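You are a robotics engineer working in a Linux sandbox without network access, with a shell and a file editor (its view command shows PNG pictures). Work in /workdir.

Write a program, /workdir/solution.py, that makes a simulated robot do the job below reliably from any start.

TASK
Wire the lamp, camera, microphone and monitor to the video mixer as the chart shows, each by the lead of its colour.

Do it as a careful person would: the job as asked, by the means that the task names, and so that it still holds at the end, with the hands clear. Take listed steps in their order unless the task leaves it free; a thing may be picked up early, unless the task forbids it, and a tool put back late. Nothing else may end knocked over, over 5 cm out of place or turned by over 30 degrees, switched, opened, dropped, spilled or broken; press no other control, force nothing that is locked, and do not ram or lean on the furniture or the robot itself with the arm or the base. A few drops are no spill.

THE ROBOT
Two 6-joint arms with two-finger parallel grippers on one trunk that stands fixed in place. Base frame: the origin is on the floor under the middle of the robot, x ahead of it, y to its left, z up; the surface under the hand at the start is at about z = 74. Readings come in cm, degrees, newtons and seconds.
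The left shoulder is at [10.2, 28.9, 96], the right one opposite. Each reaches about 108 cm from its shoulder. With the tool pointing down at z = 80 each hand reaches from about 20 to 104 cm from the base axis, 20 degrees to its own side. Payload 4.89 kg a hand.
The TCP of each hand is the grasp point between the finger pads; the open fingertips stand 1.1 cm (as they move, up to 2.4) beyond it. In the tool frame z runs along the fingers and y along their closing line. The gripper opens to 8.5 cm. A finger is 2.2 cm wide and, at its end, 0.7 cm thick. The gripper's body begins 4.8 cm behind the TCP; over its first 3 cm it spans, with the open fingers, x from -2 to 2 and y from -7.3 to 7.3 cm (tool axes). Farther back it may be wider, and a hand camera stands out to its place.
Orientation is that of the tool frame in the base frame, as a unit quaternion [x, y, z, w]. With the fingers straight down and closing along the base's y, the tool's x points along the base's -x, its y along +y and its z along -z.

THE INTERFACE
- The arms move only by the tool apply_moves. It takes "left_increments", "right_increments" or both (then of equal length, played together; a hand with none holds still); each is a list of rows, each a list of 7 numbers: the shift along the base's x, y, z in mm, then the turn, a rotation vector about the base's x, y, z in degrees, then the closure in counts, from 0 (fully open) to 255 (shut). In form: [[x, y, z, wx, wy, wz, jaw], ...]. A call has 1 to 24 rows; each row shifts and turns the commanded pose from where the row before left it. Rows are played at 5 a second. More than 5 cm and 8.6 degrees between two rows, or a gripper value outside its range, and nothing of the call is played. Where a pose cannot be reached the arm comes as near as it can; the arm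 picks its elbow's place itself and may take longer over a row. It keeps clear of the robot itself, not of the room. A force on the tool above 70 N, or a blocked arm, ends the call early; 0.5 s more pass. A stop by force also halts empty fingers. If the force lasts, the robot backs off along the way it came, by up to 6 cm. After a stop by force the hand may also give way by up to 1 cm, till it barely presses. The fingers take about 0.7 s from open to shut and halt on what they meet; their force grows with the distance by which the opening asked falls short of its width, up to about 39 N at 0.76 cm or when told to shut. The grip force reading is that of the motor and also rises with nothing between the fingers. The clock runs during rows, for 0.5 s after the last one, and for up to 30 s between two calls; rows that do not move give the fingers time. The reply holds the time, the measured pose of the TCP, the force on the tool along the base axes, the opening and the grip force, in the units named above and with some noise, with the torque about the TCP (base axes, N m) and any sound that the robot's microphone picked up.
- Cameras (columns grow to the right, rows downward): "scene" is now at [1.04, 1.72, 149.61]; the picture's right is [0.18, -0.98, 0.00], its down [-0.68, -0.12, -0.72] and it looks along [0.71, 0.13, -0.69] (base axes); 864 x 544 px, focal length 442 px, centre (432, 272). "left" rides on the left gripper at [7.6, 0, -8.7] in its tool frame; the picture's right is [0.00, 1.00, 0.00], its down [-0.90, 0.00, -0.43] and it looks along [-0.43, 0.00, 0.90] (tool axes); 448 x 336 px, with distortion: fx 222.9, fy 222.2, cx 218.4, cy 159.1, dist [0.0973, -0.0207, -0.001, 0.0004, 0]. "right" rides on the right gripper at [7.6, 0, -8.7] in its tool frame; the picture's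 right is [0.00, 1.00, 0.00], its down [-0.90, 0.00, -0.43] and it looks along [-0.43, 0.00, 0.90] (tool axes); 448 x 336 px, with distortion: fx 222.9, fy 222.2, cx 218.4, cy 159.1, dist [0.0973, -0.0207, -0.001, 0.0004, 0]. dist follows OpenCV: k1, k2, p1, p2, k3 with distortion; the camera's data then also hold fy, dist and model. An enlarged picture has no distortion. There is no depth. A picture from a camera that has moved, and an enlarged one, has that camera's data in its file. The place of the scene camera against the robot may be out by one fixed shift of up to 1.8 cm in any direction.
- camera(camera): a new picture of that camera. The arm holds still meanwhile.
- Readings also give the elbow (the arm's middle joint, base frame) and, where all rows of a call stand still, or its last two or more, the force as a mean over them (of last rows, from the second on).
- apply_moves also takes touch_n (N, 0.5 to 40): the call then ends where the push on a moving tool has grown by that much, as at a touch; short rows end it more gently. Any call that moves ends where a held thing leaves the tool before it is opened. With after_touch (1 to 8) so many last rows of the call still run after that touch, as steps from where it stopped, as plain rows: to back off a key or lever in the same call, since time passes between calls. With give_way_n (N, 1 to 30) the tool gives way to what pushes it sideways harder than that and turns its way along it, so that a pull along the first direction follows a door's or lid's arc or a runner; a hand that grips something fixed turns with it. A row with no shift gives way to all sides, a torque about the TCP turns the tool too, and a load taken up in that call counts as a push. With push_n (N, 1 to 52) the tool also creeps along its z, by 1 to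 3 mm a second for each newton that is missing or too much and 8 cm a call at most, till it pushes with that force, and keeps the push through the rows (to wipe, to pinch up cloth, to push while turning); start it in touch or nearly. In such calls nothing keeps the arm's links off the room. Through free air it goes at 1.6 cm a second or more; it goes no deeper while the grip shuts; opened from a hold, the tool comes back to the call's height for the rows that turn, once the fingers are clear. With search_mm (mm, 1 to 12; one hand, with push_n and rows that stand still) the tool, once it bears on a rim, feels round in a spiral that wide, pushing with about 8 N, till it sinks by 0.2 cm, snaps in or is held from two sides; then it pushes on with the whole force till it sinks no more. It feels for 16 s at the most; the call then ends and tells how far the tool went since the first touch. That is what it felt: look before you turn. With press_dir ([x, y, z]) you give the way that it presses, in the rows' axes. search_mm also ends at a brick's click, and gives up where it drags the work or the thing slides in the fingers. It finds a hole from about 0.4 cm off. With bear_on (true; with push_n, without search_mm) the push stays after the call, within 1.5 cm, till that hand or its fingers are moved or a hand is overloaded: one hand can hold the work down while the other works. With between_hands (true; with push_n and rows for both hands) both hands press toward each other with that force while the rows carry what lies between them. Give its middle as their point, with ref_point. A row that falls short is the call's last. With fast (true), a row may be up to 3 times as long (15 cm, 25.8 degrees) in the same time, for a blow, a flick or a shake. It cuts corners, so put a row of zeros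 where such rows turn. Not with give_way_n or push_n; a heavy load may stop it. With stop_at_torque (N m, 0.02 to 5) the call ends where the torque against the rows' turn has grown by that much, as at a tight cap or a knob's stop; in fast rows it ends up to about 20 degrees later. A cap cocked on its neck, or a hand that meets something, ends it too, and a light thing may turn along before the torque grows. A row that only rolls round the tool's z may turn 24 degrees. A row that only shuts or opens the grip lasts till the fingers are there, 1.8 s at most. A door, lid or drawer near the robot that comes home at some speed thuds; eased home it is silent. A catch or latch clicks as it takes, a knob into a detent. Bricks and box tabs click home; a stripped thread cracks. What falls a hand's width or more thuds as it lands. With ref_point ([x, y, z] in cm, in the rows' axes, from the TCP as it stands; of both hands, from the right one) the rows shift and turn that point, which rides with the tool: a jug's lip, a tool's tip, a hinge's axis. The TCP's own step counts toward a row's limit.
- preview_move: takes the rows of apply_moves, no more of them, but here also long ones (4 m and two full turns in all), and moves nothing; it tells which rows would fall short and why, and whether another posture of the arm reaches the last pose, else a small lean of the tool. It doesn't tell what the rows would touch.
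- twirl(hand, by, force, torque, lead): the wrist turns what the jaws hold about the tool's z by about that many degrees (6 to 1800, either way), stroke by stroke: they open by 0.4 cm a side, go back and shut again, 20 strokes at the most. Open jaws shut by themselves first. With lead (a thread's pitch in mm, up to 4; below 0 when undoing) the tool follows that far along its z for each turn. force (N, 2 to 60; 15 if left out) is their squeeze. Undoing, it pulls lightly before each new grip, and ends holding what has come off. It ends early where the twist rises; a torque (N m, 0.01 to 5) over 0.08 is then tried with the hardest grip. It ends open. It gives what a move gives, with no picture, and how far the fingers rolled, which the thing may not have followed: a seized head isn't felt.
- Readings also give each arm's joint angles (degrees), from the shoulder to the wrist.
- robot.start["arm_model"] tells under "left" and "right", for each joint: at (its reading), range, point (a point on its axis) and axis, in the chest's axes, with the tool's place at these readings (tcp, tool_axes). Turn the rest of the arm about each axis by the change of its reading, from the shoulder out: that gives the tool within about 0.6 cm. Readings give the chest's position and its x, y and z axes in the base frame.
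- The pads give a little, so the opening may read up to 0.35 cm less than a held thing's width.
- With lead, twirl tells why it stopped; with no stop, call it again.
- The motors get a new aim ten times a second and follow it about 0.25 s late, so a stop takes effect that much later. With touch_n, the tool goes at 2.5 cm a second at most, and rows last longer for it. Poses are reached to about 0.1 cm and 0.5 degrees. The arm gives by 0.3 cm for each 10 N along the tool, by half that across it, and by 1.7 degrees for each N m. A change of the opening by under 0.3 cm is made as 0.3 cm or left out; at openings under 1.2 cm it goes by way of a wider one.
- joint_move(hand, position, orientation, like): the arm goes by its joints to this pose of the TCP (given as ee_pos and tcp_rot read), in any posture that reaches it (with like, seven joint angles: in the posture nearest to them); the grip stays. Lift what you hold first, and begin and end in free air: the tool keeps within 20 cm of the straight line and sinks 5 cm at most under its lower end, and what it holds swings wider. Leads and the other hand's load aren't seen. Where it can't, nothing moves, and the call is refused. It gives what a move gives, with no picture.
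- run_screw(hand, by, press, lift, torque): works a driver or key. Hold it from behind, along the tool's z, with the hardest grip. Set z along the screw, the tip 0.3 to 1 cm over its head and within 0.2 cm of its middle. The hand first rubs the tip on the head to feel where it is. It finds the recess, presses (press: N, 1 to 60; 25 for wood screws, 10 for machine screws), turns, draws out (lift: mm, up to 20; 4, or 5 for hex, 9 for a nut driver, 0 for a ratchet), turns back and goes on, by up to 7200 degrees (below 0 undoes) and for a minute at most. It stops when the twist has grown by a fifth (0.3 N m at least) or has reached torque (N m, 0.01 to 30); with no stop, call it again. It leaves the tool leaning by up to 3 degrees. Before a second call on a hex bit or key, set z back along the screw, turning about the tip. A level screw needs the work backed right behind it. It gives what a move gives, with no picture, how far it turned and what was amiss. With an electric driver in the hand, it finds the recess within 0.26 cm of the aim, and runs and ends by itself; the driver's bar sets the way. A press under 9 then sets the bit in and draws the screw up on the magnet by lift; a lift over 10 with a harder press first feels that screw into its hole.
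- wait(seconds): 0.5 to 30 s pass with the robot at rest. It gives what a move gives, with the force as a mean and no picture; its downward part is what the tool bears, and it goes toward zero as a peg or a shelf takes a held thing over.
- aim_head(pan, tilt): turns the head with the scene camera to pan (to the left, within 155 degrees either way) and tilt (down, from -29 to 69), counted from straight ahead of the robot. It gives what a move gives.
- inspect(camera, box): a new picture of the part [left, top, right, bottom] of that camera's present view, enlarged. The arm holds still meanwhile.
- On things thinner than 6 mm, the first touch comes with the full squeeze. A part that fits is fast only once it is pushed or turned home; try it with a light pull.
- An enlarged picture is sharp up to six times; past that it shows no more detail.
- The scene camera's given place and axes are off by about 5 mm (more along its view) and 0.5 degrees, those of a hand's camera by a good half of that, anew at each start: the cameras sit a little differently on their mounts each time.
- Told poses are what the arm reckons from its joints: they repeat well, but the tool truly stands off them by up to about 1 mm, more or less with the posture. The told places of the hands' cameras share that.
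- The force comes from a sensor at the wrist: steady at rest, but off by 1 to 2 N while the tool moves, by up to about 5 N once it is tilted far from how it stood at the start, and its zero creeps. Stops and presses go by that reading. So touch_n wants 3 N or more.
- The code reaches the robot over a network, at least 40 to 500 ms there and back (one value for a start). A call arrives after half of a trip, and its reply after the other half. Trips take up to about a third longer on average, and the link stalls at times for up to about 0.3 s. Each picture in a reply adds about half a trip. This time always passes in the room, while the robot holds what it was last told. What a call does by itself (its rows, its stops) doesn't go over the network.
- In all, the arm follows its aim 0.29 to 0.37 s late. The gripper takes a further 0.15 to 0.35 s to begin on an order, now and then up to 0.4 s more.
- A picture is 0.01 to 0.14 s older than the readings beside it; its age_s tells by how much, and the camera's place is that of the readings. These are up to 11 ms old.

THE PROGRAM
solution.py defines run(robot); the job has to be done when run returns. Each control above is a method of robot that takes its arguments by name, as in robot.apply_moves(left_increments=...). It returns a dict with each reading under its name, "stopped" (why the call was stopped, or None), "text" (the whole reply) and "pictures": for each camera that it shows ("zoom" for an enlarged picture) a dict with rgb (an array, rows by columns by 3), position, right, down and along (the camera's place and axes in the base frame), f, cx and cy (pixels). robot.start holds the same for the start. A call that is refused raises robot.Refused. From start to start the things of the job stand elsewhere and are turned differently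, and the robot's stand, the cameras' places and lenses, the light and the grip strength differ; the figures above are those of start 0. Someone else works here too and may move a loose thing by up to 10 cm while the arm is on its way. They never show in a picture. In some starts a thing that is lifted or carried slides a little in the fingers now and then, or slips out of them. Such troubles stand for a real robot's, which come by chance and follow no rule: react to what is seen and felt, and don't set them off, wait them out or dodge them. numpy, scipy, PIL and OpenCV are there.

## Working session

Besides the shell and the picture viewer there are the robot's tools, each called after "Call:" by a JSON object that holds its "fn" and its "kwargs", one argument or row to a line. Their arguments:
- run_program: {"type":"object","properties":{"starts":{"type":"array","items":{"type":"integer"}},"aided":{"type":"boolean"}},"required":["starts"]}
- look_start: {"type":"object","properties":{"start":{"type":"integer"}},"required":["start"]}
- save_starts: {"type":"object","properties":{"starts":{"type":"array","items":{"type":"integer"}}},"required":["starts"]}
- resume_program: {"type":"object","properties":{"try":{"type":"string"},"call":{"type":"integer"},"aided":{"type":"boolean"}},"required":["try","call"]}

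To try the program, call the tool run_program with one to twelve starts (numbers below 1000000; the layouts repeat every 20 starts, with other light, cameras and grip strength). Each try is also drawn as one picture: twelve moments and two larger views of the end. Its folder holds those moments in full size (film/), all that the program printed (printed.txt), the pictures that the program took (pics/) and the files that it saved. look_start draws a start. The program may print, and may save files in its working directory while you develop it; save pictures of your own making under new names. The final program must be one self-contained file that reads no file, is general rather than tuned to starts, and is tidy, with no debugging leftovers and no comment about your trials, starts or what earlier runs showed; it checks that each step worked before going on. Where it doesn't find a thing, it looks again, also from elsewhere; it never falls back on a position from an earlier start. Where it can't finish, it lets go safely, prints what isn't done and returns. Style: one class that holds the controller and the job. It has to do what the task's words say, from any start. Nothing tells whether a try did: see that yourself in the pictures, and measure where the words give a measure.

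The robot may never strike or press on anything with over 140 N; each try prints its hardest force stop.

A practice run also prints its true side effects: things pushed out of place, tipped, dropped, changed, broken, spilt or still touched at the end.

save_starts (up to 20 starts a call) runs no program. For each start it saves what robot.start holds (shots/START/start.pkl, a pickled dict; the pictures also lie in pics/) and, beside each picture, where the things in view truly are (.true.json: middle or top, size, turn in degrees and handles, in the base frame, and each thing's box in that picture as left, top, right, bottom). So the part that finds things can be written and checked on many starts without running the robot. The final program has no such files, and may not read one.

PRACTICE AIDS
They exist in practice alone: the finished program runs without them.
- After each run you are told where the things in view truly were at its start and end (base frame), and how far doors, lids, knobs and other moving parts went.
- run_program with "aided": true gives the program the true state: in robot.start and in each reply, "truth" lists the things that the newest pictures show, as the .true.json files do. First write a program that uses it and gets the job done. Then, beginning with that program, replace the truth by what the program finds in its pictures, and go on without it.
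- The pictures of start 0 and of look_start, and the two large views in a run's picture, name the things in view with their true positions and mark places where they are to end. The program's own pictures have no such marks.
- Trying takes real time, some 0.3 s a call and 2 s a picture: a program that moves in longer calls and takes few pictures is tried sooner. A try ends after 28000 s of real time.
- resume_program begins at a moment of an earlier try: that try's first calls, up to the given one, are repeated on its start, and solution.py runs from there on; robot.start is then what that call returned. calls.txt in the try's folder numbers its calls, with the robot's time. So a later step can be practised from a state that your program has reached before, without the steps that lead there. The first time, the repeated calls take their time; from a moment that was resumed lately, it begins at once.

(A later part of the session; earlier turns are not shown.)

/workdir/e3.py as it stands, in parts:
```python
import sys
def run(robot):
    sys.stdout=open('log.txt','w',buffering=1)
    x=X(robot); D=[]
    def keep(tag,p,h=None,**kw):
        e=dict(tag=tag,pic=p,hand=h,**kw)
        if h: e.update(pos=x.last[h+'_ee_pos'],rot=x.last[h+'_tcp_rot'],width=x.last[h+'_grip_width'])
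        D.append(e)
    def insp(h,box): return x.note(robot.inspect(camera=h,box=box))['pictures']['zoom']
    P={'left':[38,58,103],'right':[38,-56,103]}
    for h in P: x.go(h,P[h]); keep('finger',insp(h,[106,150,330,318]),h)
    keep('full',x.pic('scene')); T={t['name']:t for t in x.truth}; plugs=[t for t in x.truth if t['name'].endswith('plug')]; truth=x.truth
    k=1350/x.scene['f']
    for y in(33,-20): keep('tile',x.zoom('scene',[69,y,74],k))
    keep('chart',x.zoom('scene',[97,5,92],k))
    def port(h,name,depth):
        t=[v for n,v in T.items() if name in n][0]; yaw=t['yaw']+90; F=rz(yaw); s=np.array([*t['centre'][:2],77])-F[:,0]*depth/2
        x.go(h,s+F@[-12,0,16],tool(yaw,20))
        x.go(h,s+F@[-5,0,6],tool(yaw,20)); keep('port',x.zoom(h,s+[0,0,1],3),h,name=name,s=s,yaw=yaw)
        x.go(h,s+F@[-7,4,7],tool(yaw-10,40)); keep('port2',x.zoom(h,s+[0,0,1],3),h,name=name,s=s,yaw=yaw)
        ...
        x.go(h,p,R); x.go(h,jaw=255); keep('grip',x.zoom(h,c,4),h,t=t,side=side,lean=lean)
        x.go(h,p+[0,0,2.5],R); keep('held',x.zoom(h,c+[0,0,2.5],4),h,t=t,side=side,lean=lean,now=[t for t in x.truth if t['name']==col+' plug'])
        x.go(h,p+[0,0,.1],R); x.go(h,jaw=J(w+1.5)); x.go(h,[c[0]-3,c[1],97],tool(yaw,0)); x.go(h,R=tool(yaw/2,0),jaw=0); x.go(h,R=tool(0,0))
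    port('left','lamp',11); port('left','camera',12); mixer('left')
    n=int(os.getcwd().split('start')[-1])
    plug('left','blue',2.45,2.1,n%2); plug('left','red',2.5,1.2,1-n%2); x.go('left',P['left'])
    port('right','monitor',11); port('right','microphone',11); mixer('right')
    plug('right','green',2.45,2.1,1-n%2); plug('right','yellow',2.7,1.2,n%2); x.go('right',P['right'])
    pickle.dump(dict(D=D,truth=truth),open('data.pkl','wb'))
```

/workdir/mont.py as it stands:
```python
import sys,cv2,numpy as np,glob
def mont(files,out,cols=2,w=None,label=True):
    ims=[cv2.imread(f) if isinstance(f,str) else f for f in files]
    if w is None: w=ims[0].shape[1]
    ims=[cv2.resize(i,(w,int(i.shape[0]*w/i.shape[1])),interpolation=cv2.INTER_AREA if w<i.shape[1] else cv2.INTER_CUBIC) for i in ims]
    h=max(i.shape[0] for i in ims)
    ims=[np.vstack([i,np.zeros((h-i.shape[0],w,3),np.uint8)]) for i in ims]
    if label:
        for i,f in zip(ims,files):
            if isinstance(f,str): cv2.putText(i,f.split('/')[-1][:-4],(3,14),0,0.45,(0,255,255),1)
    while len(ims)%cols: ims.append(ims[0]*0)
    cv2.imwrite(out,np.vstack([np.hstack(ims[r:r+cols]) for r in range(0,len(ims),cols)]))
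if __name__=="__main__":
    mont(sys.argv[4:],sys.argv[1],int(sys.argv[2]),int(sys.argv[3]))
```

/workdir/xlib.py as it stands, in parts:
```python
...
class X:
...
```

Call:
{"fn": "run_program", "kwargs": {
  "starts": [200,201,202,203,204,205,206,207,208,209,210,211],
  "aided": true
}}

```text
start 200: the program crashed; ended at 7 s after 8 calls; force stops 0; side effects: none; picture: runs/011_start200/film.png
truly, at the start (base frame, cm): red lead middle [85.6, 35.9, 74.4]; red plug middle [79.4, 46.6, 74.6], turned -107.0 degrees; red plug middle [72.9, 31.3, 74.6], turned -104.0 degrees; blue lead middle [85.8, 35.5, 74.3]; blue plug middle [73.9, 39.4, 74.6], turned -77.0 degrees; blue plug middle [78.1, 25.4, 74.6], turned -69.0 degrees; yellow lead middle [82.7, 13.1, 74.3]; yellow plug middle [72.9, 5.3, 74.6], turned -85.0 degrees; yellow plug middle [71.7, 19.2, 74.6], turned -85.0 degrees; green lead middle [78.7, -7.6, 74.3]; green plug middle [68.1, -13.9, 74.6], turned -94.0 degrees; green plug middle [69.0, 0.1, 74.6], turned -94.0 degrees; video camera middle [91.0, 29.1, 82.1], turned -87.0 degrees; field monitor middle [91.5, -19.0, 83.0], turned -90.0 degrees; desk microphone middle [91.5, -7.0, 84.0], turned -90.0 degrees
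truly, at the end (base frame, cm): red lead middle [85.6, 35.9, 74.4]; red plug middle [79.4, 46.6, 74.6], turned -107.0 degrees; red plug middle [72.9, 31.3, 74.6], turned -104.0 degrees; blue lead middle [85.8, 35.5, 74.3]; blue plug middle [73.9, 39.4, 74.6], turned -77.0 degrees; blue plug middle [78.1, 25.4, 74.6], turned -69.0 degrees; yellow lead middle [82.7, 13.1, 74.3]; yellow plug middle [72.9, 5.3, 74.6], turned -85.0 degrees; yellow plug middle [71.7, 19.2, 74.6], turned -85.0 degrees; green lead middle [78.7, -7.6, 74.3]; green plug middle [68.1, -13.9, 74.6], turned -94.0 degrees; green plug middle [69.0, 0.1, 74.6], turned -94.0 degrees
Traceback (most recent call last):
  File "solution.py", line 110, in run
    port('left','lamp',11); port('left','camera',12); mixer('left')
    ~~~~^^^^^^^^^^^^^^^^^^
  File "solution.py", line 87, in port
    t=[v for n,v in T.items() if name in n][0]; yaw=t['yaw']+90; F=rz(yaw); s=np.array([*t['centre'][:2],77])-F[:,0]*depth/2
      ~~~~~~~~~~~~~~~~~~~~~~~~~~~~~~~~~~~~~^^^
IndexError: list index out of range

start 201: the program crashed; ended at 8 s after 8 calls; force stops 0; side effects: none; picture: runs/011_start201/film.png
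truly, at the start (base frame, cm): red lead middle [70.3, 39.9, 74.3]; red plug middle [58.9, 44.9, 74.6], turned -79.0 degrees; red plug middle [61.5, 31.2, 74.6], turned -79.0 degrees; blue lead middle [76.2, 13.5, 74.3]; blue plug middle [67.3, 22.2, 74.6], turned -100.0 degrees; blue plug middle [64.9, 8.4, 74.6], turned -100.0 degrees; yellow lead middle [70.5, -12.4, 74.3]; yellow plug middle [64.0, -23.1, 74.6], turned -66.0 degrees; yellow plug middle [58.1, -10.4, 74.6], turned -66.0 degrees; green lead middle [66.8, -27.4, 74.3]; green plug middle [57.2, -35.1, 74.6], turned -86.0 degrees; green plug middle [56.1, -21.2, 74.6], turned -85.0 degrees; video camera middle [81.8, 23.3, 82.1], turned -91.0 degrees; video lamp middle [83.8, 37.1, 84.2], turned -80.0 degrees; desk microphone middle [84.0, -11.9, 84.0], turned -90.0 degrees; field monitor middle [86.3, -26.5, 83.0], turned -104.0 degrees
truly, at the end (base frame, cm): red lead middle [70.3, 39.9, 74.3]; red plug middle [58.9, 44.9, 74.6], turned -79.0 degrees; red plug middle [61.5, 31.2, 74.6], turned -79.0 degrees; blue lead middle [76.2, 13.5, 74.3]; blue plug middle [67.3, 22.2, 74.6], turned -100.0 degrees; blue plug middle [64.9, 8.4, 74.6], turned -100.0 degrees; yellow lead middle [70.5, -12.4, 74.3]; yellow plug middle [64.0, -23.1, 74.6], turned -66.0 degrees; yellow plug middle [58.1, -10.4, 74.6], turned -66.0 degrees; green lead middle [66.8, -27.4, 74.3]; green plug middle [57.2, -35.1, 74.6], turned -86.0 degrees; green plug middle [56.1, -21.2, 74.6], turned -85.0 degrees; brown carton right bottom flap middle [61.5, 81.5, 74.6], turned to -0.0 degrees (shut 90.0, open 0.0)
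truly, parts that move: brown carton right bottom flap turns from 90 (shut) to 0 (open) degrees: -0 at the start, -0 to -0 on the way, -0 at the end
Traceback (most recent call last):
  File "solution.py", line 110, in run
    port('left','lamp',11); port('left','camera',12); mixer('left')
    ~~~~^^^^^^^^^^^^^^^^^^
  File "solution.py", line 87, in port
    t=[v for n,v in T.items() if name in n][0]; yaw=t['yaw']+90; F=rz(yaw); s=np.array([*t['centre'][:2],77])-F[:,0]*depth/2
      ~~~~~~~~~~~~~~~~~~~~~~~~~~~~~~~~~~~~~^^^
IndexError: list index out of range

start 202: the program crashed; ended at 6 s after 8 calls; force stops 0; side effects: none; picture: runs/011_start202/film.png
truly, at the start (base frame, cm): red lead middle [75.5, 28.0, 74.4]; red plug middle [70.3, 34.2, 74.6], turned -119.0 degrees; red plug middle [63.5, 21.9, 74.6], turned -119.0 degrees; blue lead middle [71.7, 21.1, 74.3]; blue plug middle [62.3, 29.1, 74.6], turned -96.0 degrees; blue plug middle [60.9, 15.2, 74.6], turned -96.0 degrees; yellow lead middle [78.8, 1.6, 74.3]; yellow plug middle [70.5, -3.2, 74.6], turned -89.0 degrees; yellow plug middle [70.2, 10.8, 74.6], turned -89.0 degrees; green lead middle [82.6, -19.3, 74.3]; green plug middle [74.8, -28.9, 74.6], turned -74.0 degrees; green plug middle [70.8, -15.5, 74.6], turned -74.0 degrees; field monitor middle [86.4, -19.0, 83.1], turned -90.0 degrees; video camera middle [87.0, 29.0, 82.0], turned -90.0 degrees; video lamp middle [89.7, 42.1, 84.2], turned -81.0 degrees; desk microphone middle [86.5, -7.0, 84.0], turned -90.0 degrees
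truly, at the end (base frame, cm): red lead middle [75.5, 28.0, 74.4]; red plug middle [70.3, 34.2, 74.6], turned -119.0 degrees; red plug middle [63.5, 21.9, 74.6], turned -119.0 degrees; blue lead middle [71.7, 21.1, 74.3]; blue plug middle [62.3, 29.1, 74.6], turned -96.0 degrees; blue plug middle [60.9, 15.2, 74.6], turned -96.0 degrees; yellow lead middle [78.8, 1.6, 74.3]; yellow plug middle [70.5, -3.2, 74.6], turned -89.0 degrees; yellow plug middle [70.2, 10.8, 74.6], turned -89.0 degrees; green lead middle [82.6, -19.3, 74.3]; green plug middle [74.8, -28.9, 74.6], turned -74.0 degrees; green plug middle [70.8, -15.5, 74.6], turned -74.0 degrees
Traceback (most recent call last):
  File "solution.py", line 110, in run
    port('left','lamp',11); port('left','camera',12); mixer('left')
    ~~~~^^^^^^^^^^^^^^^^^^
  File "solution.py", line 87, in port
    t=[v for n,v in T.items() if name in n][0]; yaw=t['yaw']+90; F=rz(yaw); s=np.array([*t['centre'][:2],77])-F[:,0]*depth/2
      ~~~~~~~~~~~~~~~~~~~~~~~~~~~~~~~~~~~~~^^^
IndexError: list index out of range

start 203: the program crashed; ended at 7 s after 8 calls; force stops 0; side effects: none; picture: runs/011_start203/film.png
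truly, at the start (base frame, cm): red lead middle [74.8, 39.4, 74.3]; red plug middle [65.5, 47.6, 74.6], turned -97.0 degrees; red plug middle [63.8, 33.7, 74.6], turned -97.0 degrees; blue lead middle [71.9, 13.8, 74.4]; blue plug middle [68.2, 19.7, 74.6], turned -122.0 degrees; blue plug middle [60.9, 7.8, 74.6], turned -122.0 degrees; yellow lead middle [69.1, -4.5, 74.3]; yellow plug middle [60.2, -13.4, 74.6], turned -79.0 degrees; yellow plug middle [57.5, 0.4, 74.6], turned -79.0 degrees; green lead middle [70.3, -20.0, 74.4]; green plug middle [59.9, -21.5, 74.6], turned -107.0 degrees; green plug middle [64.1, -8.1, 74.6], turned -107.0 degrees; field monitor middle [80.1, -24.4, 83.0], turned -92.0 degrees; desk microphone middle [81.5, -12.0, 84.0], turned -90.0 degrees; video camera middle [81.9, 24.0, 82.0], turned -92.0 degrees; video lamp middle [81.0, 38.4, 84.3], turned -81.0 degrees
truly, at the end (base frame, cm): red lead middle [74.8, 39.4, 74.3]; red plug middle [65.5, 47.6, 74.6], turned -97.0 degrees; red plug middle [63.8, 33.7, 74.6], turned -97.0 degrees; blue lead middle [71.9, 13.8, 74.4]; blue plug middle [68.2, 19.7, 74.6], turned -122.0 degrees; blue plug middle [60.9, 7.8, 74.6], turned -122.0 degrees; yellow lead middle [69.1, -4.5, 74.3]; yellow plug middle [60.2, -13.4, 74.6], turned -79.0 degrees; yellow plug middle [57.5, 0.4, 74.6], turned -79.0 degrees; green lead middle [70.3, -20.0, 74.4]; green plug middle [59.9, -21.5, 74.6], turned -107.0 degrees; green plug middle [64.1, -8.1, 74.6], turned -107.0 degrees
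truly, parts that move: brown carton right bottom flap turns from 90 (shut) to 0 (open) degrees: -0 at the start, -0 to -0 on the way, -0 at the end
Traceback (most recent call last):
  File "solution.py", line 110, in run
    port('left','lamp',11); port('left','camera',12); mixer('left')
    ~~~~^^^^^^^^^^^^^^^^^^
  File "solution.py", line 87, in port
    t=[v for n,v in T.items() if name in n][0]; yaw=t['yaw']+90; F=rz(yaw); s=np.array([*t['centre'][:2],77])-F[:,0]*depth/2
      ~~~~~~~~~~~~~~~~~~~~~~~~~~~~~~~~~~~~~^^^
IndexError: list index out of range

start 204: the program crashed; ended at 8 s after 8 calls; force stops 0; side effects: none; picture: runs/011_start204/film.png
truly, at the start (base frame, cm): red lead middle [72.8, 41.9, 74.3]; red plug middle [61.9, 47.8, 74.6], turned -84.0 degrees; red plug middle [63.4, 33.9, 74.6], turned -84.0 degrees; blue lead middle [76.8, 14.9, 74.3]; blue plug middle [66.7, 22.1, 74.6], turned -91.0 degrees; blue plug middle [66.5, 8.1, 74.6], turned -91.0 degrees; yellow lead middle [73.3, 2.9, 74.4]; yellow plug middle [66.6, 0.7, 74.6], turned -89.0 degrees; yellow plug middle [66.2, 14.7, 74.6], turned -89.0 degrees; green lead middle [75.5, -23.2, 74.5]; green plug middle [71.3, -28.4, 74.6], turned -88.0 degrees; green plug middle [70.8, -14.4, 74.6], turned -88.0 degrees; field monitor middle [81.5, -24.0, 83.0], turned -90.0 degrees; desk microphone middle [81.7, -11.5, 84.0], turned -94.0 degrees; video camera middle [82.1, 23.5, 82.1], turned -87.0 degrees; video lamp middle [85.4, 36.7, 84.2], turned -90.0 degrees
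truly, at the end (base frame, cm): red lead middle [72.8, 41.9, 74.3]; red plug middle [61.9, 47.8, 74.6], turned -84.0 degrees; red plug middle [63.4, 33.9, 74.6], turned -84.0 degrees; blue lead middle [76.8, 14.9, 74.3]; blue plug middle [66.7, 22.1, 74.6], turned -91.0 degrees; blue plug middle [66.5, 8.1, 74.6], turned -91.0 degrees; yellow lead middle [73.3, 2.9, 74.4]; yellow plug middle [66.6, 0.7, 74.6], turned -89.0 degrees; yellow plug middle [66.2, 14.7, 74.6], turned -89.0 degrees; green lead middle [75.5, -23.2, 74.5]; green plug middle [71.3, -28.4, 74.6], turned -88.0 degrees; green plug middle [70.8, -14.4, 74.6], turned -88.0 degrees; brown carton right bottom flap middle [61.5, 81.5, 74.6], turned to -0.0 degrees (shut 90.0, open 0.0)
truly, parts that move: brown carton right bottom flap turns from 90 (shut) to 0 (open) degrees: -0 at the start, -0 to -0 on the way, -0 at the end
Traceback (most recent call last):
  File "solution.py", line 110, in run
    port('left','lamp',11); port('left','camera',12); mixer('left')
    ~~~~^^^^^^^^^^^^^^^^^^
  File "solution.py", line 87, in port
    t=[v for n,v in T.items() if name in n][0]; yaw=t['yaw']+90; F=rz(yaw); s=np.array([*t['centre'][:2],77])-F[:,0]*depth/2
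      ~~~~~~~~~~~~~~~~~~~~~~~~~~~~~~~~~~~~~^^^
IndexError: list index out of range

start 205: the program crashed; ended at 9 s after 8 calls; force stops 0; side effects: none; picture: runs/011_start205/film.png
truly, at the start (base frame, cm): red lead middle [75.5, 36.8, 74.3]; red plug middle [64.6, 42.6, 74.6], turned -84.0 degrees; red plug middle [66.1, 28.7, 74.6], turned -84.0 degrees; blue lead middle [72.7, 4.5, 75.1]; blue plug middle [72.8, 10.5, 74.6], turned -111.0 degrees; blue plug middle [67.7, -2.6, 74.6], turned -111.0 degrees; yellow lead middle [70.6, -0.2, 74.3]; yellow plug middle [58.1, -0.8, 74.6], turned -121.0 degrees; yellow plug middle [65.3, 11.2, 74.6], turned -121.0 degrees; green lead middle [71.4, -24.4, 74.3]; green plug middle [61.6, -31.0, 74.6], turned -93.0 degrees; green plug middle [62.3, -17.0, 74.6], turned -93.0 degrees; video lamp middle [83.6, 36.9, 84.3], turned -88.0 degrees; video camera middle [87.9, 23.9, 82.0], turned -92.0 degrees; field monitor middle [80.9, -24.7, 83.0], turned -89.0 degrees; desk microphone middle [81.5, -12.0, 84.0], turned -90.0 degrees
truly, at the end (base frame, cm): red lead middle [75.5, 36.8, 74.3]; red plug middle [64.6, 42.6, 74.6], turned -84.0 degrees; red plug middle [66.1, 28.7, 74.6], turned -84.0 degrees; blue lead middle [72.7, 4.5, 75.1]; blue plug middle [72.8, 10.5, 74.6], turned -111.0 degrees; blue plug middle [67.7, -2.6, 74.6], turned -111.0 degrees; yellow lead middle [70.6, -0.2, 74.3]; yellow plug middle [58.1, -0.8, 74.6], turned -121.0 degrees; yellow plug middle [65.3, 11.2, 74.6], turned -121.0 degrees; green lead middle [71.4, -24.4, 74.3]; green plug middle [61.6, -31.0, 74.6], turned -93.0 degrees; green plug middle [62.3, -17.0, 74.6], turned -93.0 degrees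; brown carton right bottom flap middle [61.5, 81.5, 74.6], turned to -0.0 degrees (shut 90.0, open 0.0)
truly, parts that move: brown carton right bottom flap turns from 90 (shut) to 0 (open) degrees: -0 at the start, -0 to -0 on the way, -0 at the end
Traceback (most recent call last):
  File "solution.py", line 110, in run
    port('left','lamp',11); port('left','camera',12); mixer('left')
    ~~~~^^^^^^^^^^^^^^^^^^
  File "solution.py", line 87, in port
    t=[v for n,v in T.items() if name in n][0]; yaw=t['yaw']+90; F=rz(yaw); s=np.array([*t['centre'][:2],77])-F[:,0]*depth/2
      ~~~~~~~~~~~~~~~~~~~~~~~~~~~~~~~~~~~~~^^^
IndexError: list index out of range

start 206: the program crashed; ended at 8 s after 8 calls; force stops 0; side effects: none; picture: runs/011_start206/film.png
truly, at the start (base frame, cm): red lead middle [72.4, 28.3, 74.5]; red plug middle [67.3, 30.0, 74.6], turned -93.0 degrees; red plug middle [66.6, 16.0, 74.6], turned -93.0 degrees; blue lead middle [70.1, 11.9, 74.5]; blue plug middle [66.0, 24.5, 74.6], turned -123.0 degrees; blue plug middle [58.4, 12.8, 74.6], turned -123.0 degrees; yellow lead middle [75.3, 4.6, 74.3]; yellow plug middle [64.6, -1.9, 74.6], turned -93.0 degrees; yellow plug middle [65.2, 12.1, 74.6], turned -93.0 degrees; green lead middle [70.6, -23.7, 74.3]; green plug middle [63.0, -31.2, 74.6], turned -73.0 degrees; green plug middle [59.0, -17.8, 74.6], turned -73.0 degrees; desk microphone middle [79.3, -11.6, 84.0], turned -91.0 degrees; field monitor middle [81.1, -24.6, 83.0], turned -89.0 degrees; video camera middle [79.6, 23.6, 82.0], turned -87.0 degrees; video lamp middle [80.1, 36.9, 84.2], turned -87.0 degrees
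truly, at the end (base frame, cm): red lead middle [72.4, 28.3, 74.5]; red plug middle [67.3, 30.0, 74.6], turned -93.0 degrees; red plug middle [66.6, 16.0, 74.6], turned -93.0 degrees; blue lead middle [70.1, 11.9, 74.5]; blue plug middle [66.0, 24.5, 74.6], turned -123.0 degrees; blue plug middle [58.4, 12.8, 74.6], turned -123.0 degrees; yellow lead middle [75.3, 4.6, 74.3]; yellow plug middle [64.6, -1.9, 74.6], turned -93.0 degrees; yellow plug middle [65.2, 12.1, 74.6], turned -93.0 degrees; green lead middle [70.6, -23.7, 74.3]; green plug middle [63.0, -31.2, 74.6], turned -73.0 degrees; green plug middle [59.0, -17.8, 74.6], turned -73.0 degrees; brown carton right bottom flap middle [61.5, 81.5, 74.6], turned to -0.0 degrees (shut 90.0, open 0.0)
truly, parts that move: brown carton right bottom flap turns from 90 (shut) to 0 (open) degrees: -0 at the start, -0 to -0 on the way, -0 at the end
Traceback (most recent call last):
  File "solution.py", line 110, in run
    port('left','lamp',11); port('left','camera',12); mixer('left')
    ~~~~^^^^^^^^^^^^^^^^^^
  File "solution.py", line 87, in port
    t=[v for n,v in T.items() if name in n][0]; yaw=t['yaw']+90; F=rz(yaw); s=np.array([*t['centre'][:2],77])-F[:,0]*depth/2
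      ~~~~~~~~~~~~~~~~~~~~~~~~~~~~~~~~~~~~~^^^
IndexError: list index out of range

start 207: the program crashed; ended at 7 s after 8 calls; force stops 0; side effects: none; picture: runs/011_start207/film.png
truly, at the start (base frame, cm): red lead middle [72.8, 25.1, 74.4]; red plug middle [67.6, 36.2, 74.6], turned -119.0 degrees; red plug middle [60.3, 24.3, 74.6], turned -120.0 degrees; blue lead middle [74.4, 22.5, 74.3]; blue plug middle [64.6, 30.3, 74.6], turned -96.0 degrees; blue plug middle [63.8, 16.3, 74.6], turned -95.0 degrees; yellow lead middle [78.5, -7.9, 74.3]; yellow plug middle [68.3, -15.1, 74.6], turned -88.0 degrees; yellow plug middle [67.9, -1.1, 74.6], turned -89.0 degrees; green lead middle [64.9, -31.4, 74.3]; green plug middle [55.0, -38.7, 74.6], turned -88.0 degrees; green plug middle [54.5, -24.7, 74.6], turned -88.0 degrees; video lamp middle [83.3, 32.7, 84.2], turned -75.0 degrees; red tape gun middle [72.4, 55.4, 76.9], turned 10.0 degrees; video camera middle [86.0, 18.5, 82.0], turned -93.0 degrees; field monitor middle [81.5, -29.0, 83.0], turned -90.0 degrees
truly, at the end (base frame, cm): red lead middle [72.8, 25.1, 74.4]; red plug middle [67.6, 36.2, 74.6], turned -119.0 degrees; red plug middle [60.3, 24.3, 74.6], turned -120.0 degrees; blue lead middle [74.4, 22.5, 74.3]; blue plug middle [64.6, 30.3, 74.6], turned -96.0 degrees; blue plug middle [63.8, 16.3, 74.6], turned -95.0 degrees; yellow lead middle [78.5, -7.9, 74.3]; yellow plug middle [68.3, -15.1, 74.6], turned -88.0 degrees; yellow plug middle [67.9, -1.1, 74.6], turned -89.0 degrees; green lead middle [64.9, -31.4, 74.3]; green plug middle [55.0, -38.7, 74.6], turned -88.0 degrees; green plug middle [54.5, -24.7, 74.6], turned -88.0 degrees; brown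 carton right bottom flap middle [61.5, 76.5, 74.6], turned to -0.0 degrees (shut 90.0, open 0.0); brown carton back bottom flap middle [61.1, 80.0, 75.3], turned to 0.0 degrees (shut 90.0, open 0.0)
truly, parts that move: brown carton right bottom flap turns from 90 (shut) to 0 (open) degrees: -0 at the start, -0 to -0 on the way, -0 at the end; brown carton back bottom flap turns from 90 (shut) to 0 (open) degrees: 0 at the start, 0 to 0 on the way, 0 at the end
Traceback (most recent call last):
  File "solution.py", line 110, in run
    port('left','lamp',11); port('left','camera',12); mixer('left')
    ~~~~^^^^^^^^^^^^^^^^^^
  File "solution.py", line 87, in port
    t=[v for n,v in T.items() if name in n][0]; yaw=t['yaw']+90; F=rz(yaw); s=np.array([*t['centre'][:2],77])-F[:,0]*depth/2
      ~~~~~~~~~~~~~~~~~~~~~~~~~~~~~~~~~~~~~^^^
IndexError: list index out of range

start 208: the program crashed; ended at 9 s after 8 calls; force stops 0; side effects: none; picture: runs/011_start208/film.png
truly, at the start (base frame, cm): red lead middle [71.4, 40.7, 74.3]; red plug middle [64.4, 50.9, 74.6], turned -111.0 degrees; red plug middle [59.4, 37.8, 74.6], turned -111.0 degrees; blue lead middle [71.6, 5.5, 74.3]; blue plug middle [62.8, 14.1, 74.6], turned -100.0 degrees; blue plug middle [60.3, 0.3, 74.6], turned -100.0 degrees; yellow lead middle [75.9, 1.9, 74.4]; yellow plug middle [68.1, -8.0, 74.6], turned -72.0 degrees; yellow plug middle [63.7, 5.2, 74.6], turned -73.0 degrees; green lead middle [71.4, -16.2, 74.3]; green plug middle [64.1, -26.2, 74.6], turned -70.0 degrees; green plug middle [59.4, -13.0, 74.6], turned -70.0 degrees; video camera middle [82.0, 28.5, 82.0], turned -87.0 degrees; video lamp middle [86.2, 41.8, 84.2], turned -89.0 degrees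; desk microphone middle [81.5, -7.0, 84.0], turned -90.0 degrees; field monitor middle [85.3, -19.9, 83.0], turned -88.0 degrees
truly, at the end (base frame, cm): red lead middle [71.4, 40.7, 74.3]; red plug middle [64.4, 50.9, 74.6], turned -111.0 degrees; red plug middle [59.4, 37.8, 74.6], turned -111.0 degrees; blue lead middle [71.6, 5.5, 74.3]; blue plug middle [62.8, 14.1, 74.6], turned -100.0 degrees; blue plug middle [60.3, 0.3, 74.6], turned -100.0 degrees; yellow lead middle [75.9, 1.9, 74.4]; yellow plug middle [68.1, -8.0, 74.6], turned -72.0 degrees; yellow plug middle [63.7, 5.2, 74.6], turned -73.0 degrees; green lead middle [71.4, -16.2, 74.3]; green plug middle [64.1, -26.2, 74.6], turned -70.0 degrees; green plug middle [59.4, -13.0, 74.6], turned -70.0 degrees
Traceback (most recent call last):
  File "solution.py", line 110, in run
    port('left','lamp',11); port('left','camera',12); mixer('left')
    ~~~~^^^^^^^^^^^^^^^^^^
  File "solution.py", line 87, in port
    t=[v for n,v in T.items() if name in n][0]; yaw=t['yaw']+90; F=rz(yaw); s=np.array([*t['centre'][:2],77])-F[:,0]*depth/2
      ~~~~~~~~~~~~~~~~~~~~~~~~~~~~~~~~~~~~~^^^
IndexError: list index out of range

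start 209: the program crashed; ended at 6 s after 8 calls; force stops 0; side effects: none; picture: runs/011_start209/film.png
truly, at the start (base frame, cm): red lead middle [74.5, 33.7, 74.3]; red plug middle [70.4, 40.5, 74.6], turned -119.0 degrees; red plug middle [63.5, 28.2, 74.6], turned -119.0 degrees; blue lead middle [71.5, 15.6, 74.3]; blue plug middle [59.6, 19.5, 74.6], turned -61.0 degrees; blue plug middle [66.3, 7.3, 74.6], turned -61.0 degrees; yellow lead middle [69.2, -1.4, 74.3]; yellow plug middle [62.0, -11.6, 74.6], turned -68.0 degrees; yellow plug middle [56.8, 1.4, 74.6], turned -68.0 degrees; green lead middle [69.3, -27.4, 74.3]; green plug middle [59.4, -34.8, 74.6], turned -88.0 degrees; green plug middle [58.8, -20.8, 74.6], turned -88.0 degrees; video camera middle [80.8, 24.2, 82.0], turned -92.0 degrees; video lamp middle [84.7, 37.4, 84.2], turned -92.0 degrees; desk microphone middle [81.4, -11.3, 84.0], turned -86.0 degrees; field monitor middle [81.5, -24.0, 83.0], turned -90.0 degrees
truly, at the end (base frame, cm): red lead middle [74.5, 33.7, 74.3]; red plug middle [70.4, 40.5, 74.6], turned -119.0 degrees; red plug middle [63.5, 28.2, 74.6], turned -119.0 degrees; blue lead middle [71.5, 15.6, 74.3]; blue plug middle [59.6, 19.5, 74.6], turned -61.0 degrees; blue plug middle [66.3, 7.3, 74.6], turned -61.0 degrees; yellow lead middle [69.2, -1.4, 74.3]; yellow plug middle [62.0, -11.6, 74.6], turned -68.0 degrees; yellow plug middle [56.8, 1.4, 74.6], turned -68.0 degrees; green lead middle [69.3, -27.4, 74.3]; green plug middle [59.4, -34.8, 74.6], turned -88.0 degrees; green plug middle [58.8, -20.8, 74.6], turned -88.0 degrees; brown carton right bottom flap middle [61.5, 81.5, 74.6], turned to -0.0 degrees (shut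 90.0, open 0.0)
truly, parts that move: brown carton right bottom flap turns from 90 (shut) to 0 (open) degrees: -0 at the start, -0 to -0 on the way, -0 at the end
Traceback (most recent call last):
  File "solution.py", line 110, in run
    port('left','lamp',11); port('left','camera',12); mixer('left')
    ~~~~^^^^^^^^^^^^^^^^^^
  File "solution.py", line 87, in port
    t=[v for n,v in T.items() if name in n][0]; yaw=t['yaw']+90; F=rz(yaw); s=np.array([*t['centre'][:2],77])-F[:,0]*depth/2
      ~~~~~~~~~~~~~~~~~~~~~~~~~~~~~~~~~~~~~^^^
IndexError: list index out of range

start 210: the program crashed; ended at 7 s after 8 calls; force stops 0; side effects: none; picture: runs/011_start210/film.png
truly, at the start (base frame, cm): red lead middle [70.4, 47.1, 74.3]; red plug middle [58.1, 46.4, 74.6], turned -52.0 degrees; red plug middle [66.6, 35.4, 74.6], turned -52.0 degrees; blue lead middle [70.8, 8.4, 74.3]; blue plug middle [65.3, 19.5, 74.6], turned -119.0 degrees; blue plug middle [58.5, 7.2, 74.6], turned -119.0 degrees; yellow lead middle [68.8, -0.3, 74.4]; yellow plug middle [62.6, -11.3, 74.6], turned -63.0 degrees; yellow plug middle [56.3, 1.2, 74.6], turned -63.0 degrees; green lead middle [70.6, -22.3, 74.3]; green plug middle [64.2, -32.8, 74.6], turned -66.0 degrees; green plug middle [58.5, -20.0, 74.6], turned -66.0 degrees; field monitor middle [81.5, -24.0, 83.0], turned -90.0 degrees; desk microphone middle [81.5, -12.0, 84.0], turned -90.0 degrees; video camera middle [80.1, 24.0, 82.0], turned -90.0 degrees; video mixer middle [82.6, 5.4, 76.4], turned -85.0 degrees
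truly, at the end (base frame, cm): red lead middle [70.4, 47.1, 74.3]; red plug middle [58.1, 46.4, 74.6], turned -52.0 degrees; red plug middle [66.6, 35.4, 74.6], turned -52.0 degrees; blue lead middle [70.8, 8.4, 74.3]; blue plug middle [65.3, 19.5, 74.6], turned -119.0 degrees; blue plug middle [58.5, 7.2, 74.6], turned -119.0 degrees; yellow lead middle [68.8, -0.3, 74.4]; yellow plug middle [62.6, -11.3, 74.6], turned -63.0 degrees; yellow plug middle [56.3, 1.2, 74.6], turned -63.0 degrees; green lead middle [70.6, -22.3, 74.3]; green plug middle [64.2, -32.8, 74.6], turned -66.0 degrees; green plug middle [58.5, -20.0, 74.6], turned -66.0 degrees; brown carton right bottom flap middle [61.5, 81.5, 74.6], turned to -0.0 degrees (shut 90.0, open 0.0)
truly, parts that move: brown carton right bottom flap turns from 90 (shut) to 0 (open) degrees: -0 at the start, -0 to -0 on the way, -0 at the end
Traceback (most recent call last):
  File "solution.py", line 110, in run
    port('left','lamp',11); port('left','camera',12); mixer('left')
    ~~~~^^^^^^^^^^^^^^^^^^
  File "solution.py", line 87, in port
    t=[v for n,v in T.items() if name in n][0]; yaw=t['yaw']+90; F=rz(yaw); s=np.array([*t['centre'][:2],77])-F[:,0]*depth/2
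      ~~~~~~~~~~~~~~~~~~~~~~~~~~~~~~~~~~~~~^^^
IndexError: list index out of range

start 211: the program crashed; ended at 6 s after 8 calls; force stops 0; side effects: none; picture: runs/011_start211/film.png
truly, at the start (base frame, cm): red lead middle [75.7, 36.3, 74.3]; red plug middle [71.9, 45.9, 74.6], turned -117.0 degrees; red plug middle [65.5, 33.4, 74.6], turned -117.0 degrees; blue lead middle [68.6, 23.7, 74.3]; blue plug middle [58.7, 32.7, 74.6], turned -91.0 degrees; blue plug middle [58.5, 18.7, 74.6], turned -91.0 degrees; yellow lead middle [75.1, -15.3, 75.0]; yellow plug middle [65.3, -23.6, 74.6], turned -120.0 degrees; yellow plug middle [72.3, -11.5, 74.6], turned -120.0 degrees; green lead middle [73.0, -24.1, 74.3]; green plug middle [68.0, -30.7, 74.6], turned -70.0 degrees; green plug middle [63.1, -17.6, 74.6], turned -70.0 degrees; field monitor middle [80.7, -24.5, 83.0], turned -86.0 degrees; video lamp middle [83.3, 36.6, 84.2], turned -94.0 degrees; video camera middle [83.2, 23.8, 82.0], turned -89.0 degrees; desk microphone middle [83.3, -11.7, 84.0], turned -91.0 degrees
truly, at the end (base frame, cm): red lead middle [75.7, 36.3, 74.3]; red plug middle [71.9, 45.9, 74.6], turned -117.0 degrees; red plug middle [65.5, 33.4, 74.6], turned -117.0 degrees; blue lead middle [68.6, 23.7, 74.3]; blue plug middle [58.7, 32.7, 74.6], turned -91.0 degrees; blue plug middle [58.5, 18.7, 74.6], turned -91.0 degrees; yellow lead middle [75.1, -15.3, 75.0]; yellow plug middle [65.3, -23.6, 74.6], turned -120.0 degrees; yellow plug middle [72.3, -11.5, 74.6], turned -120.0 degrees; green lead middle [73.0, -24.1, 74.3]; green plug middle [68.0, -30.7, 74.6], turned -70.0 degrees; green plug middle [63.1, -17.6, 74.6], turned -70.0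 degrees; brown carton right bottom flap middle [61.5, 81.5, 74.6], turned to -0.0 degrees (shut 90.0, open 0.0)
truly, parts that move: brown carton right bottom flap turns from 90 (shut) to 0 (open) degrees: -0 at the start, -0 to -0 on the way, -0 at the end
Traceback (most recent call last):
  File "solution.py", line 110, in run
    port('left','lamp',11); port('left','camera',12); mixer('left')
    ~~~~^^^^^^^^^^^^^^^^^^
  File "solution.py", line 87, in port
    t=[v for n,v in T.items() if name in n][0]; yaw=t['yaw']+90; F=rz(yaw); s=np.array([*t['centre'][:2],77])-F[:,0]*depth/2
      ~~~~~~~~~~~~~~~~~~~~~~~~~~~~~~~~~~~~~^^^
IndexError: list index out of range
```

```bash
cd /workdir && cat > mktruth.py <<'EOF'
import json,glob,pickle
out={}
for n in range(20):
    T={};plugs=[]
    for f in glob.glob(f'shots/{n}/pics/*.true.json'):
        t=json.load(open(f)); t=t if isinstance(t,list) else t.get('things',t)
        for x in t:
            if x['name'].endswith('plug'):
                if not any(p['centre']==x['centre'] for p in plugs): plugs.append(x)
            else: T[x['name']]=x
    out[n]=dict(T=T,plugs=plugs)
    print(n,len(plugs),[(k.split()[1][:3],*T[k]['centre'][:2],T[k]['yaw']+90) if k in T else k for k in('video lamp','video camera','video mixer','desk microphone','field monitor')])
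pickle.dump(out,open('truth.pkl','wb'))
print([ (k,v) for k,v in out[3]['T'].items() if 'chart' in k], list(out[3]['T']))
EOF
python3 mktruth.py | tr -d "' "; python3 mont.py my/a.png 2 800 runs/011_start200/pics/{005_scene,006_zoom,007_zoom,008_zoom}.png; ls runs/011_start200/pics
```

```text
08[videolamp,(cam,91.0,29.1,3.0),videomixer,(mic,91.5,-7.0,0.0),(mon,91.5,-19.0,0.0)]
18[(lam,83.8,37.1,10.0),(cam,81.8,23.3,-1.0),videomixer,deskmicrophone,fieldmonitor]
28[(lam,89.7,42.1,9.0),(cam,87.0,29.0,0.0),videomixer,(mic,86.5,-7.0,0.0),(mon,86.4,-19.0,0.0)]
38[(lam,81.0,38.4,9.0),(cam,81.9,24.0,-2.0),videomixer,(mic,81.5,-12.0,0.0),(mon,80.1,-24.4,-2.0)]
48[(lam,85.4,36.7,0.0),(cam,82.1,23.5,3.0),videomixer,(mic,81.7,-11.5,-4.0),(mon,81.5,-24.0,0.0)]
58[(lam,83.6,36.9,2.0),(cam,87.9,23.9,-2.0),videomixer,(mic,81.5,-12.0,0.0),(mon,80.9,-24.7,1.0)]
68[(lam,80.1,36.9,3.0),(cam,79.6,23.6,3.0),videomixer,(mic,79.3,-11.6,-1.0),(mon,81.1,-24.6,1.0)]
78[(lam,83.4,32.6,15.0),(cam,86.1,18.5,-3.0),videomixer,deskmicrophone,(mon,81.5,-29.0,0.0)]
88[(lam,86.2,41.8,1.0),(cam,82.0,28.5,3.0),videomixer,(mic,81.5,-7.0,0.0),(mon,85.3,-19.8,2.0)]
98[(lam,84.7,37.4,-2.0),(cam,80.8,24.2,-2.0),videomixer,(mic,81.4,-11.3,4.0),(mon,81.5,-24.0,0.0)]
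108[(lam,83.9,38.7,16.0),(cam,80.1,24.0,0.0),videomixer,(mic,81.5,-12.0,0.0),(mon,81.5,-24.0,0.0)]
118[(lam,83.3,36.6,-4.0),(cam,83.2,23.8,1.0),videomixer,(mic,83.3,-11.7,-1.0),(mon,80.7,-24.5,4.0)]
128[(lam,79.4,41.6,4.0),(cam,81.8,28.4,-2.0),videomixer,deskmicrophone,(mon,81.8,-20.7,-7.0)]
138[(lam,82.0,36.5,6.0),(cam,80.2,23.5,-2.0),videomixer,(mic,81.6,-12.0,0.0),(mon,83.1,-25.1,0.0)]
148[videolamp,(cam,79.6,23.6,4.0),(mix,82.5,5.5,0.0),(mic,85.7,-11.3,-1.0),(mon,82.0,-24.7,-2.0)]
158[(lam,88.8,41.9,1.0),(cam,89.1,28.6,0.0),videomixer,deskmicrophone,(mon,89.2,-21.0,-8.0)]
168[videolamp,(cam,87.0,24.0,0.0),videomixer,(mic,86.5,-12.0,0.0),(mon,85.4,-24.5,-2.0)]
178[(lam,87.1,38.3,21.0),(cam,82.0,24.0,0.0),videomixer,(mic,83.3,-11.4,3.0),(mon,81.9,-24.3,-1.0)]
188[(lam,82.2,36.5,4.0),(cam,82.0,24.0,0.0),videomixer,(mic,83.3,-11.2,-1.0),(mon,81.6,-25.5,-7.0)]
198[videolamp,videocamera,videomixer,(mic,91.2,-11.5,-3.0),(mon,88.2,-24.4,2.0)]
[][redlead,bluelead,yellowlead,greenlead,fieldmonitor,deskmicrophone,videolamp,videocamera]
000_left.json
000_left.png
000_right.json
000_right.png
000_scene.json
000_scene.png
002_zoom.json
002_zoom.png
005_zoom.json
005_zoom.png
006_scene.json
006_scene.png
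007_zoom.json
007_zoom.png
008_zoom.json
008_zoom.png
009_zoom.json
009_zoom.png[ WARN:0@0.012] global loadsave.cpp:275 findDecoder imread_('runs/011_start200/pics/005_scene.png'): can't open/read file: check file path/integrity
[ WARN:0@0.012] global loadsave.cpp:275 findDecoder imread_('runs/011_start200/pics/006_zoom.png'): can't open/read file: check file path/integrity
Traceback (most recent call last):
  File "/workdir/mont.py", line 14, in <module>
    mont(sys.argv[4:],sys.argv[1],int(sys.argv[2]),int(sys.argv[3]))
    ~~~~^^^^^^^^^^^^^^^^^^^^^^^^^^^^^^^^^^^^^^^^^^^^^^^^^^^^^^^^^^^^
  File "/workdir/mont.py", line 5, in mont
    ims=[cv2.resize(i,(w,int(i.shape[0]*w/i.shape[1])),interpolation=cv2.INTER_AREA if w<i.shape[1] else cv2.INTER_CUBIC) for i in ims]
                             ^^^^^^^
AttributeError: 'NoneType' object has no attribute 'shape'
```

View /workdir/my/a.png

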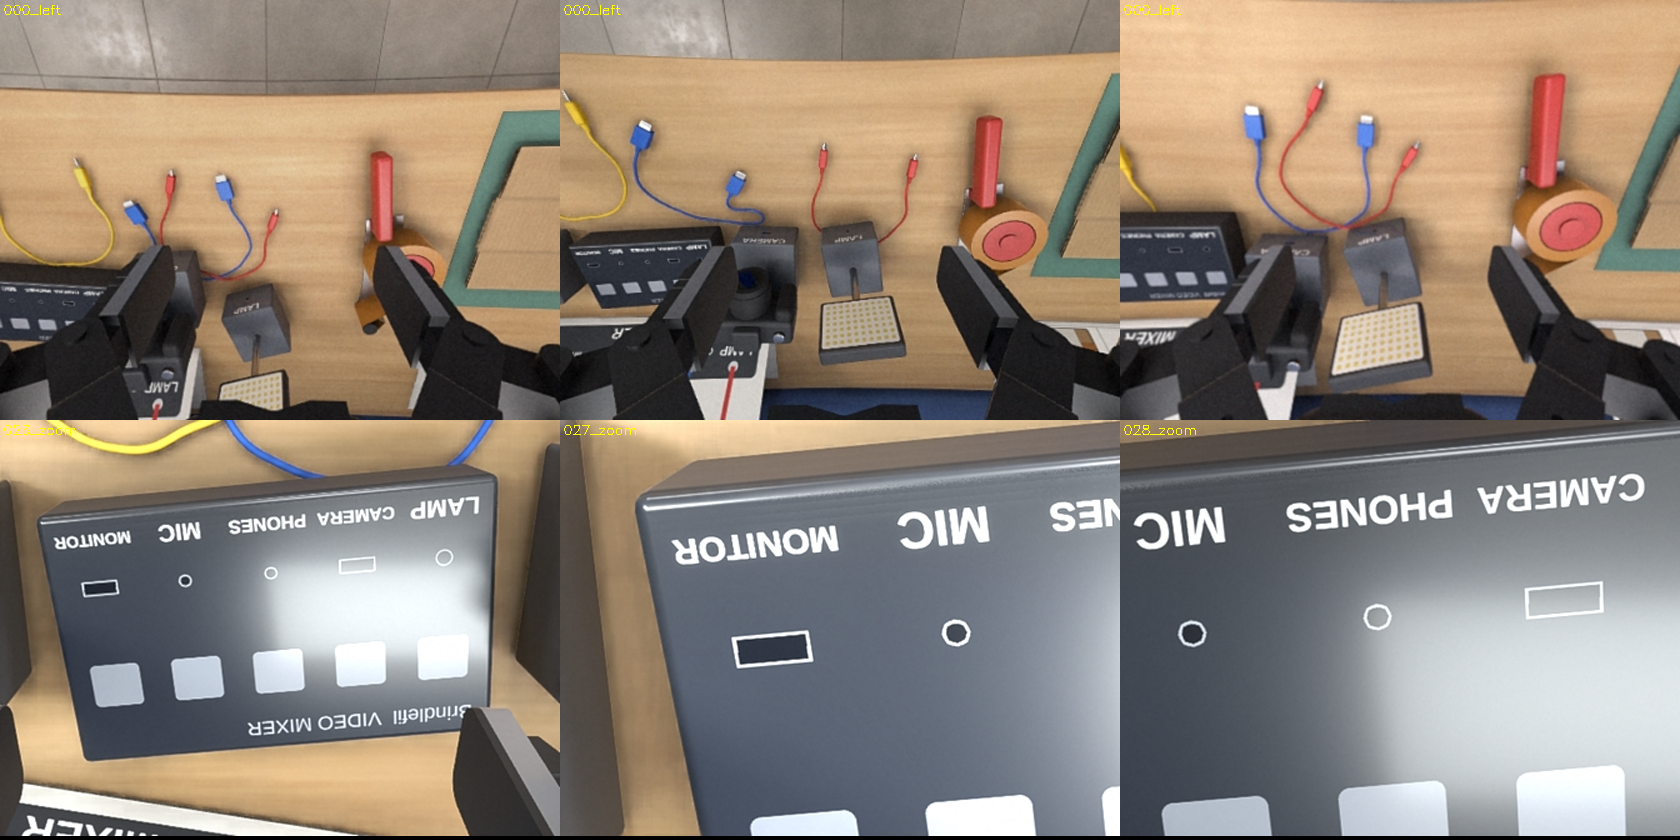

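```bash
cd /workdir && python3 - <<'EOF'
s=open('e3.py').read()
s=s.replace("def run(robot):\n    sys.stdout=open('log.txt','w',buffering=1)\n    x=X(robot); D=[]","def run(robot):\n    sys.stdout=open('log.txt','w',buffering=1); D=[]; T={}\n    try: main(robot,D,T)\n    except Exception: import traceback; traceback.print_exc(file=sys.stdout)\n    pickle.dump(dict(D=D,T=T),open('data.pkl','wb'))\ndef main(robot,D,T):\n    x=X(robot)")
s=s.replace("        D.append(e)\n","        D.append(e)\n        for t in x.truth: T.setdefault(t['name'],t)\n")
s=s.replace("T={t['name']:t for t in x.truth}; plugs=[t for t in x.truth if t['name'].endswith('plug')]; truth=x.truth","plugs=[t for t in x.truth if t['name'].endswith('plug')]; T['plugs']=plugs")
s=s.replace("    pickle.dump(dict(D=D,truth=truth),open('data.pkl','wb'))\n","")
open('e3.py','w').write(s)
EOF
cat xlib.py e3.py > solution.py; python3 mont.py my/a.png 2 800 runs/011_start200/pics/{006_scene,007_zoom,008_zoom,009_zoom}.png
```

```text
(no output)
```

View /workdir/my/a.png

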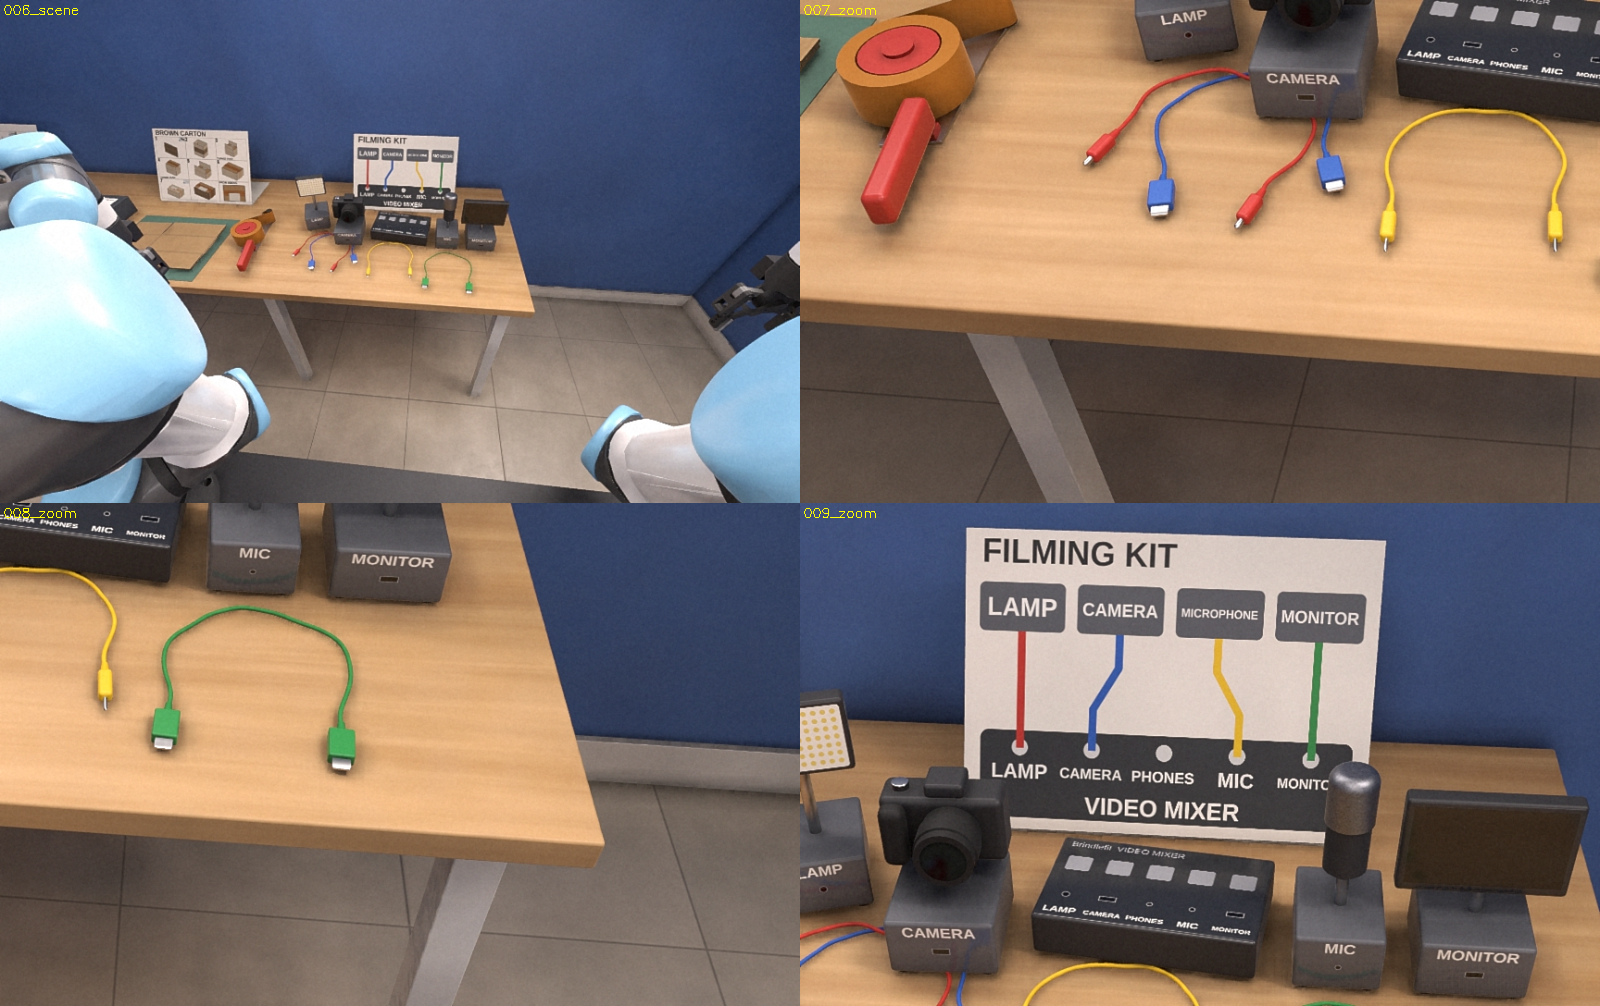

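Call:
{"fn": "run_program", "kwargs": {
  "starts": [200],
  "aided": true
}}

```text
start 200: the program ran to its end; ended at 7 s after 8 calls; force stops 0; side effects: none; picture: runs/012_start200/film.png
truly, at the start (base frame, cm): red lead middle [85.6, 35.9, 74.4]; red plug middle [79.4, 46.6, 74.6], turned -107.0 degrees; red plug middle [72.9, 31.3, 74.6], turned -104.0 degrees; blue lead middle [85.8, 35.5, 74.3]; blue plug middle [73.9, 39.4, 74.6], turned -77.0 degrees; blue plug middle [78.1, 25.4, 74.6], turned -69.0 degrees; yellow lead middle [82.7, 13.1, 74.3]; yellow plug middle [72.9, 5.3, 74.6], turned -85.0 degrees; yellow plug middle [71.7, 19.2, 74.6], turned -85.0 degrees; green lead middle [78.7, -7.6, 74.3]; green plug middle [68.1, -13.9, 74.6], turned -94.0 degrees; green plug middle [69.0, 0.1, 74.6], turned -94.0 degrees; video camera middle [91.0, 29.1, 82.1], turned -87.0 degrees; field monitor middle [91.5, -19.0, 83.0], turned -90.0 degrees; desk microphone middle [91.5, -7.0, 84.0], turned -90.0 degrees
truly, at the end (base frame, cm): red lead middle [85.6, 35.9, 74.4]; red plug middle [79.4, 46.6, 74.6], turned -107.0 degrees; red plug middle [72.9, 31.3, 74.6], turned -104.0 degrees; blue lead middle [85.8, 35.5, 74.3]; blue plug middle [73.9, 39.4, 74.6], turned -77.0 degrees; blue plug middle [78.1, 25.4, 74.6], turned -69.0 degrees; yellow lead middle [82.7, 13.1, 74.3]; yellow plug middle [72.9, 5.3, 74.6], turned -85.0 degrees; yellow plug middle [71.7, 19.2, 74.6], turned -85.0 degrees; green lead middle [78.7, -7.6, 74.3]; green plug middle [68.1, -13.9, 74.6], turned -94.0 degrees; green plug middle [69.0, 0.1, 74.6], turned -94.0 degrees
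```

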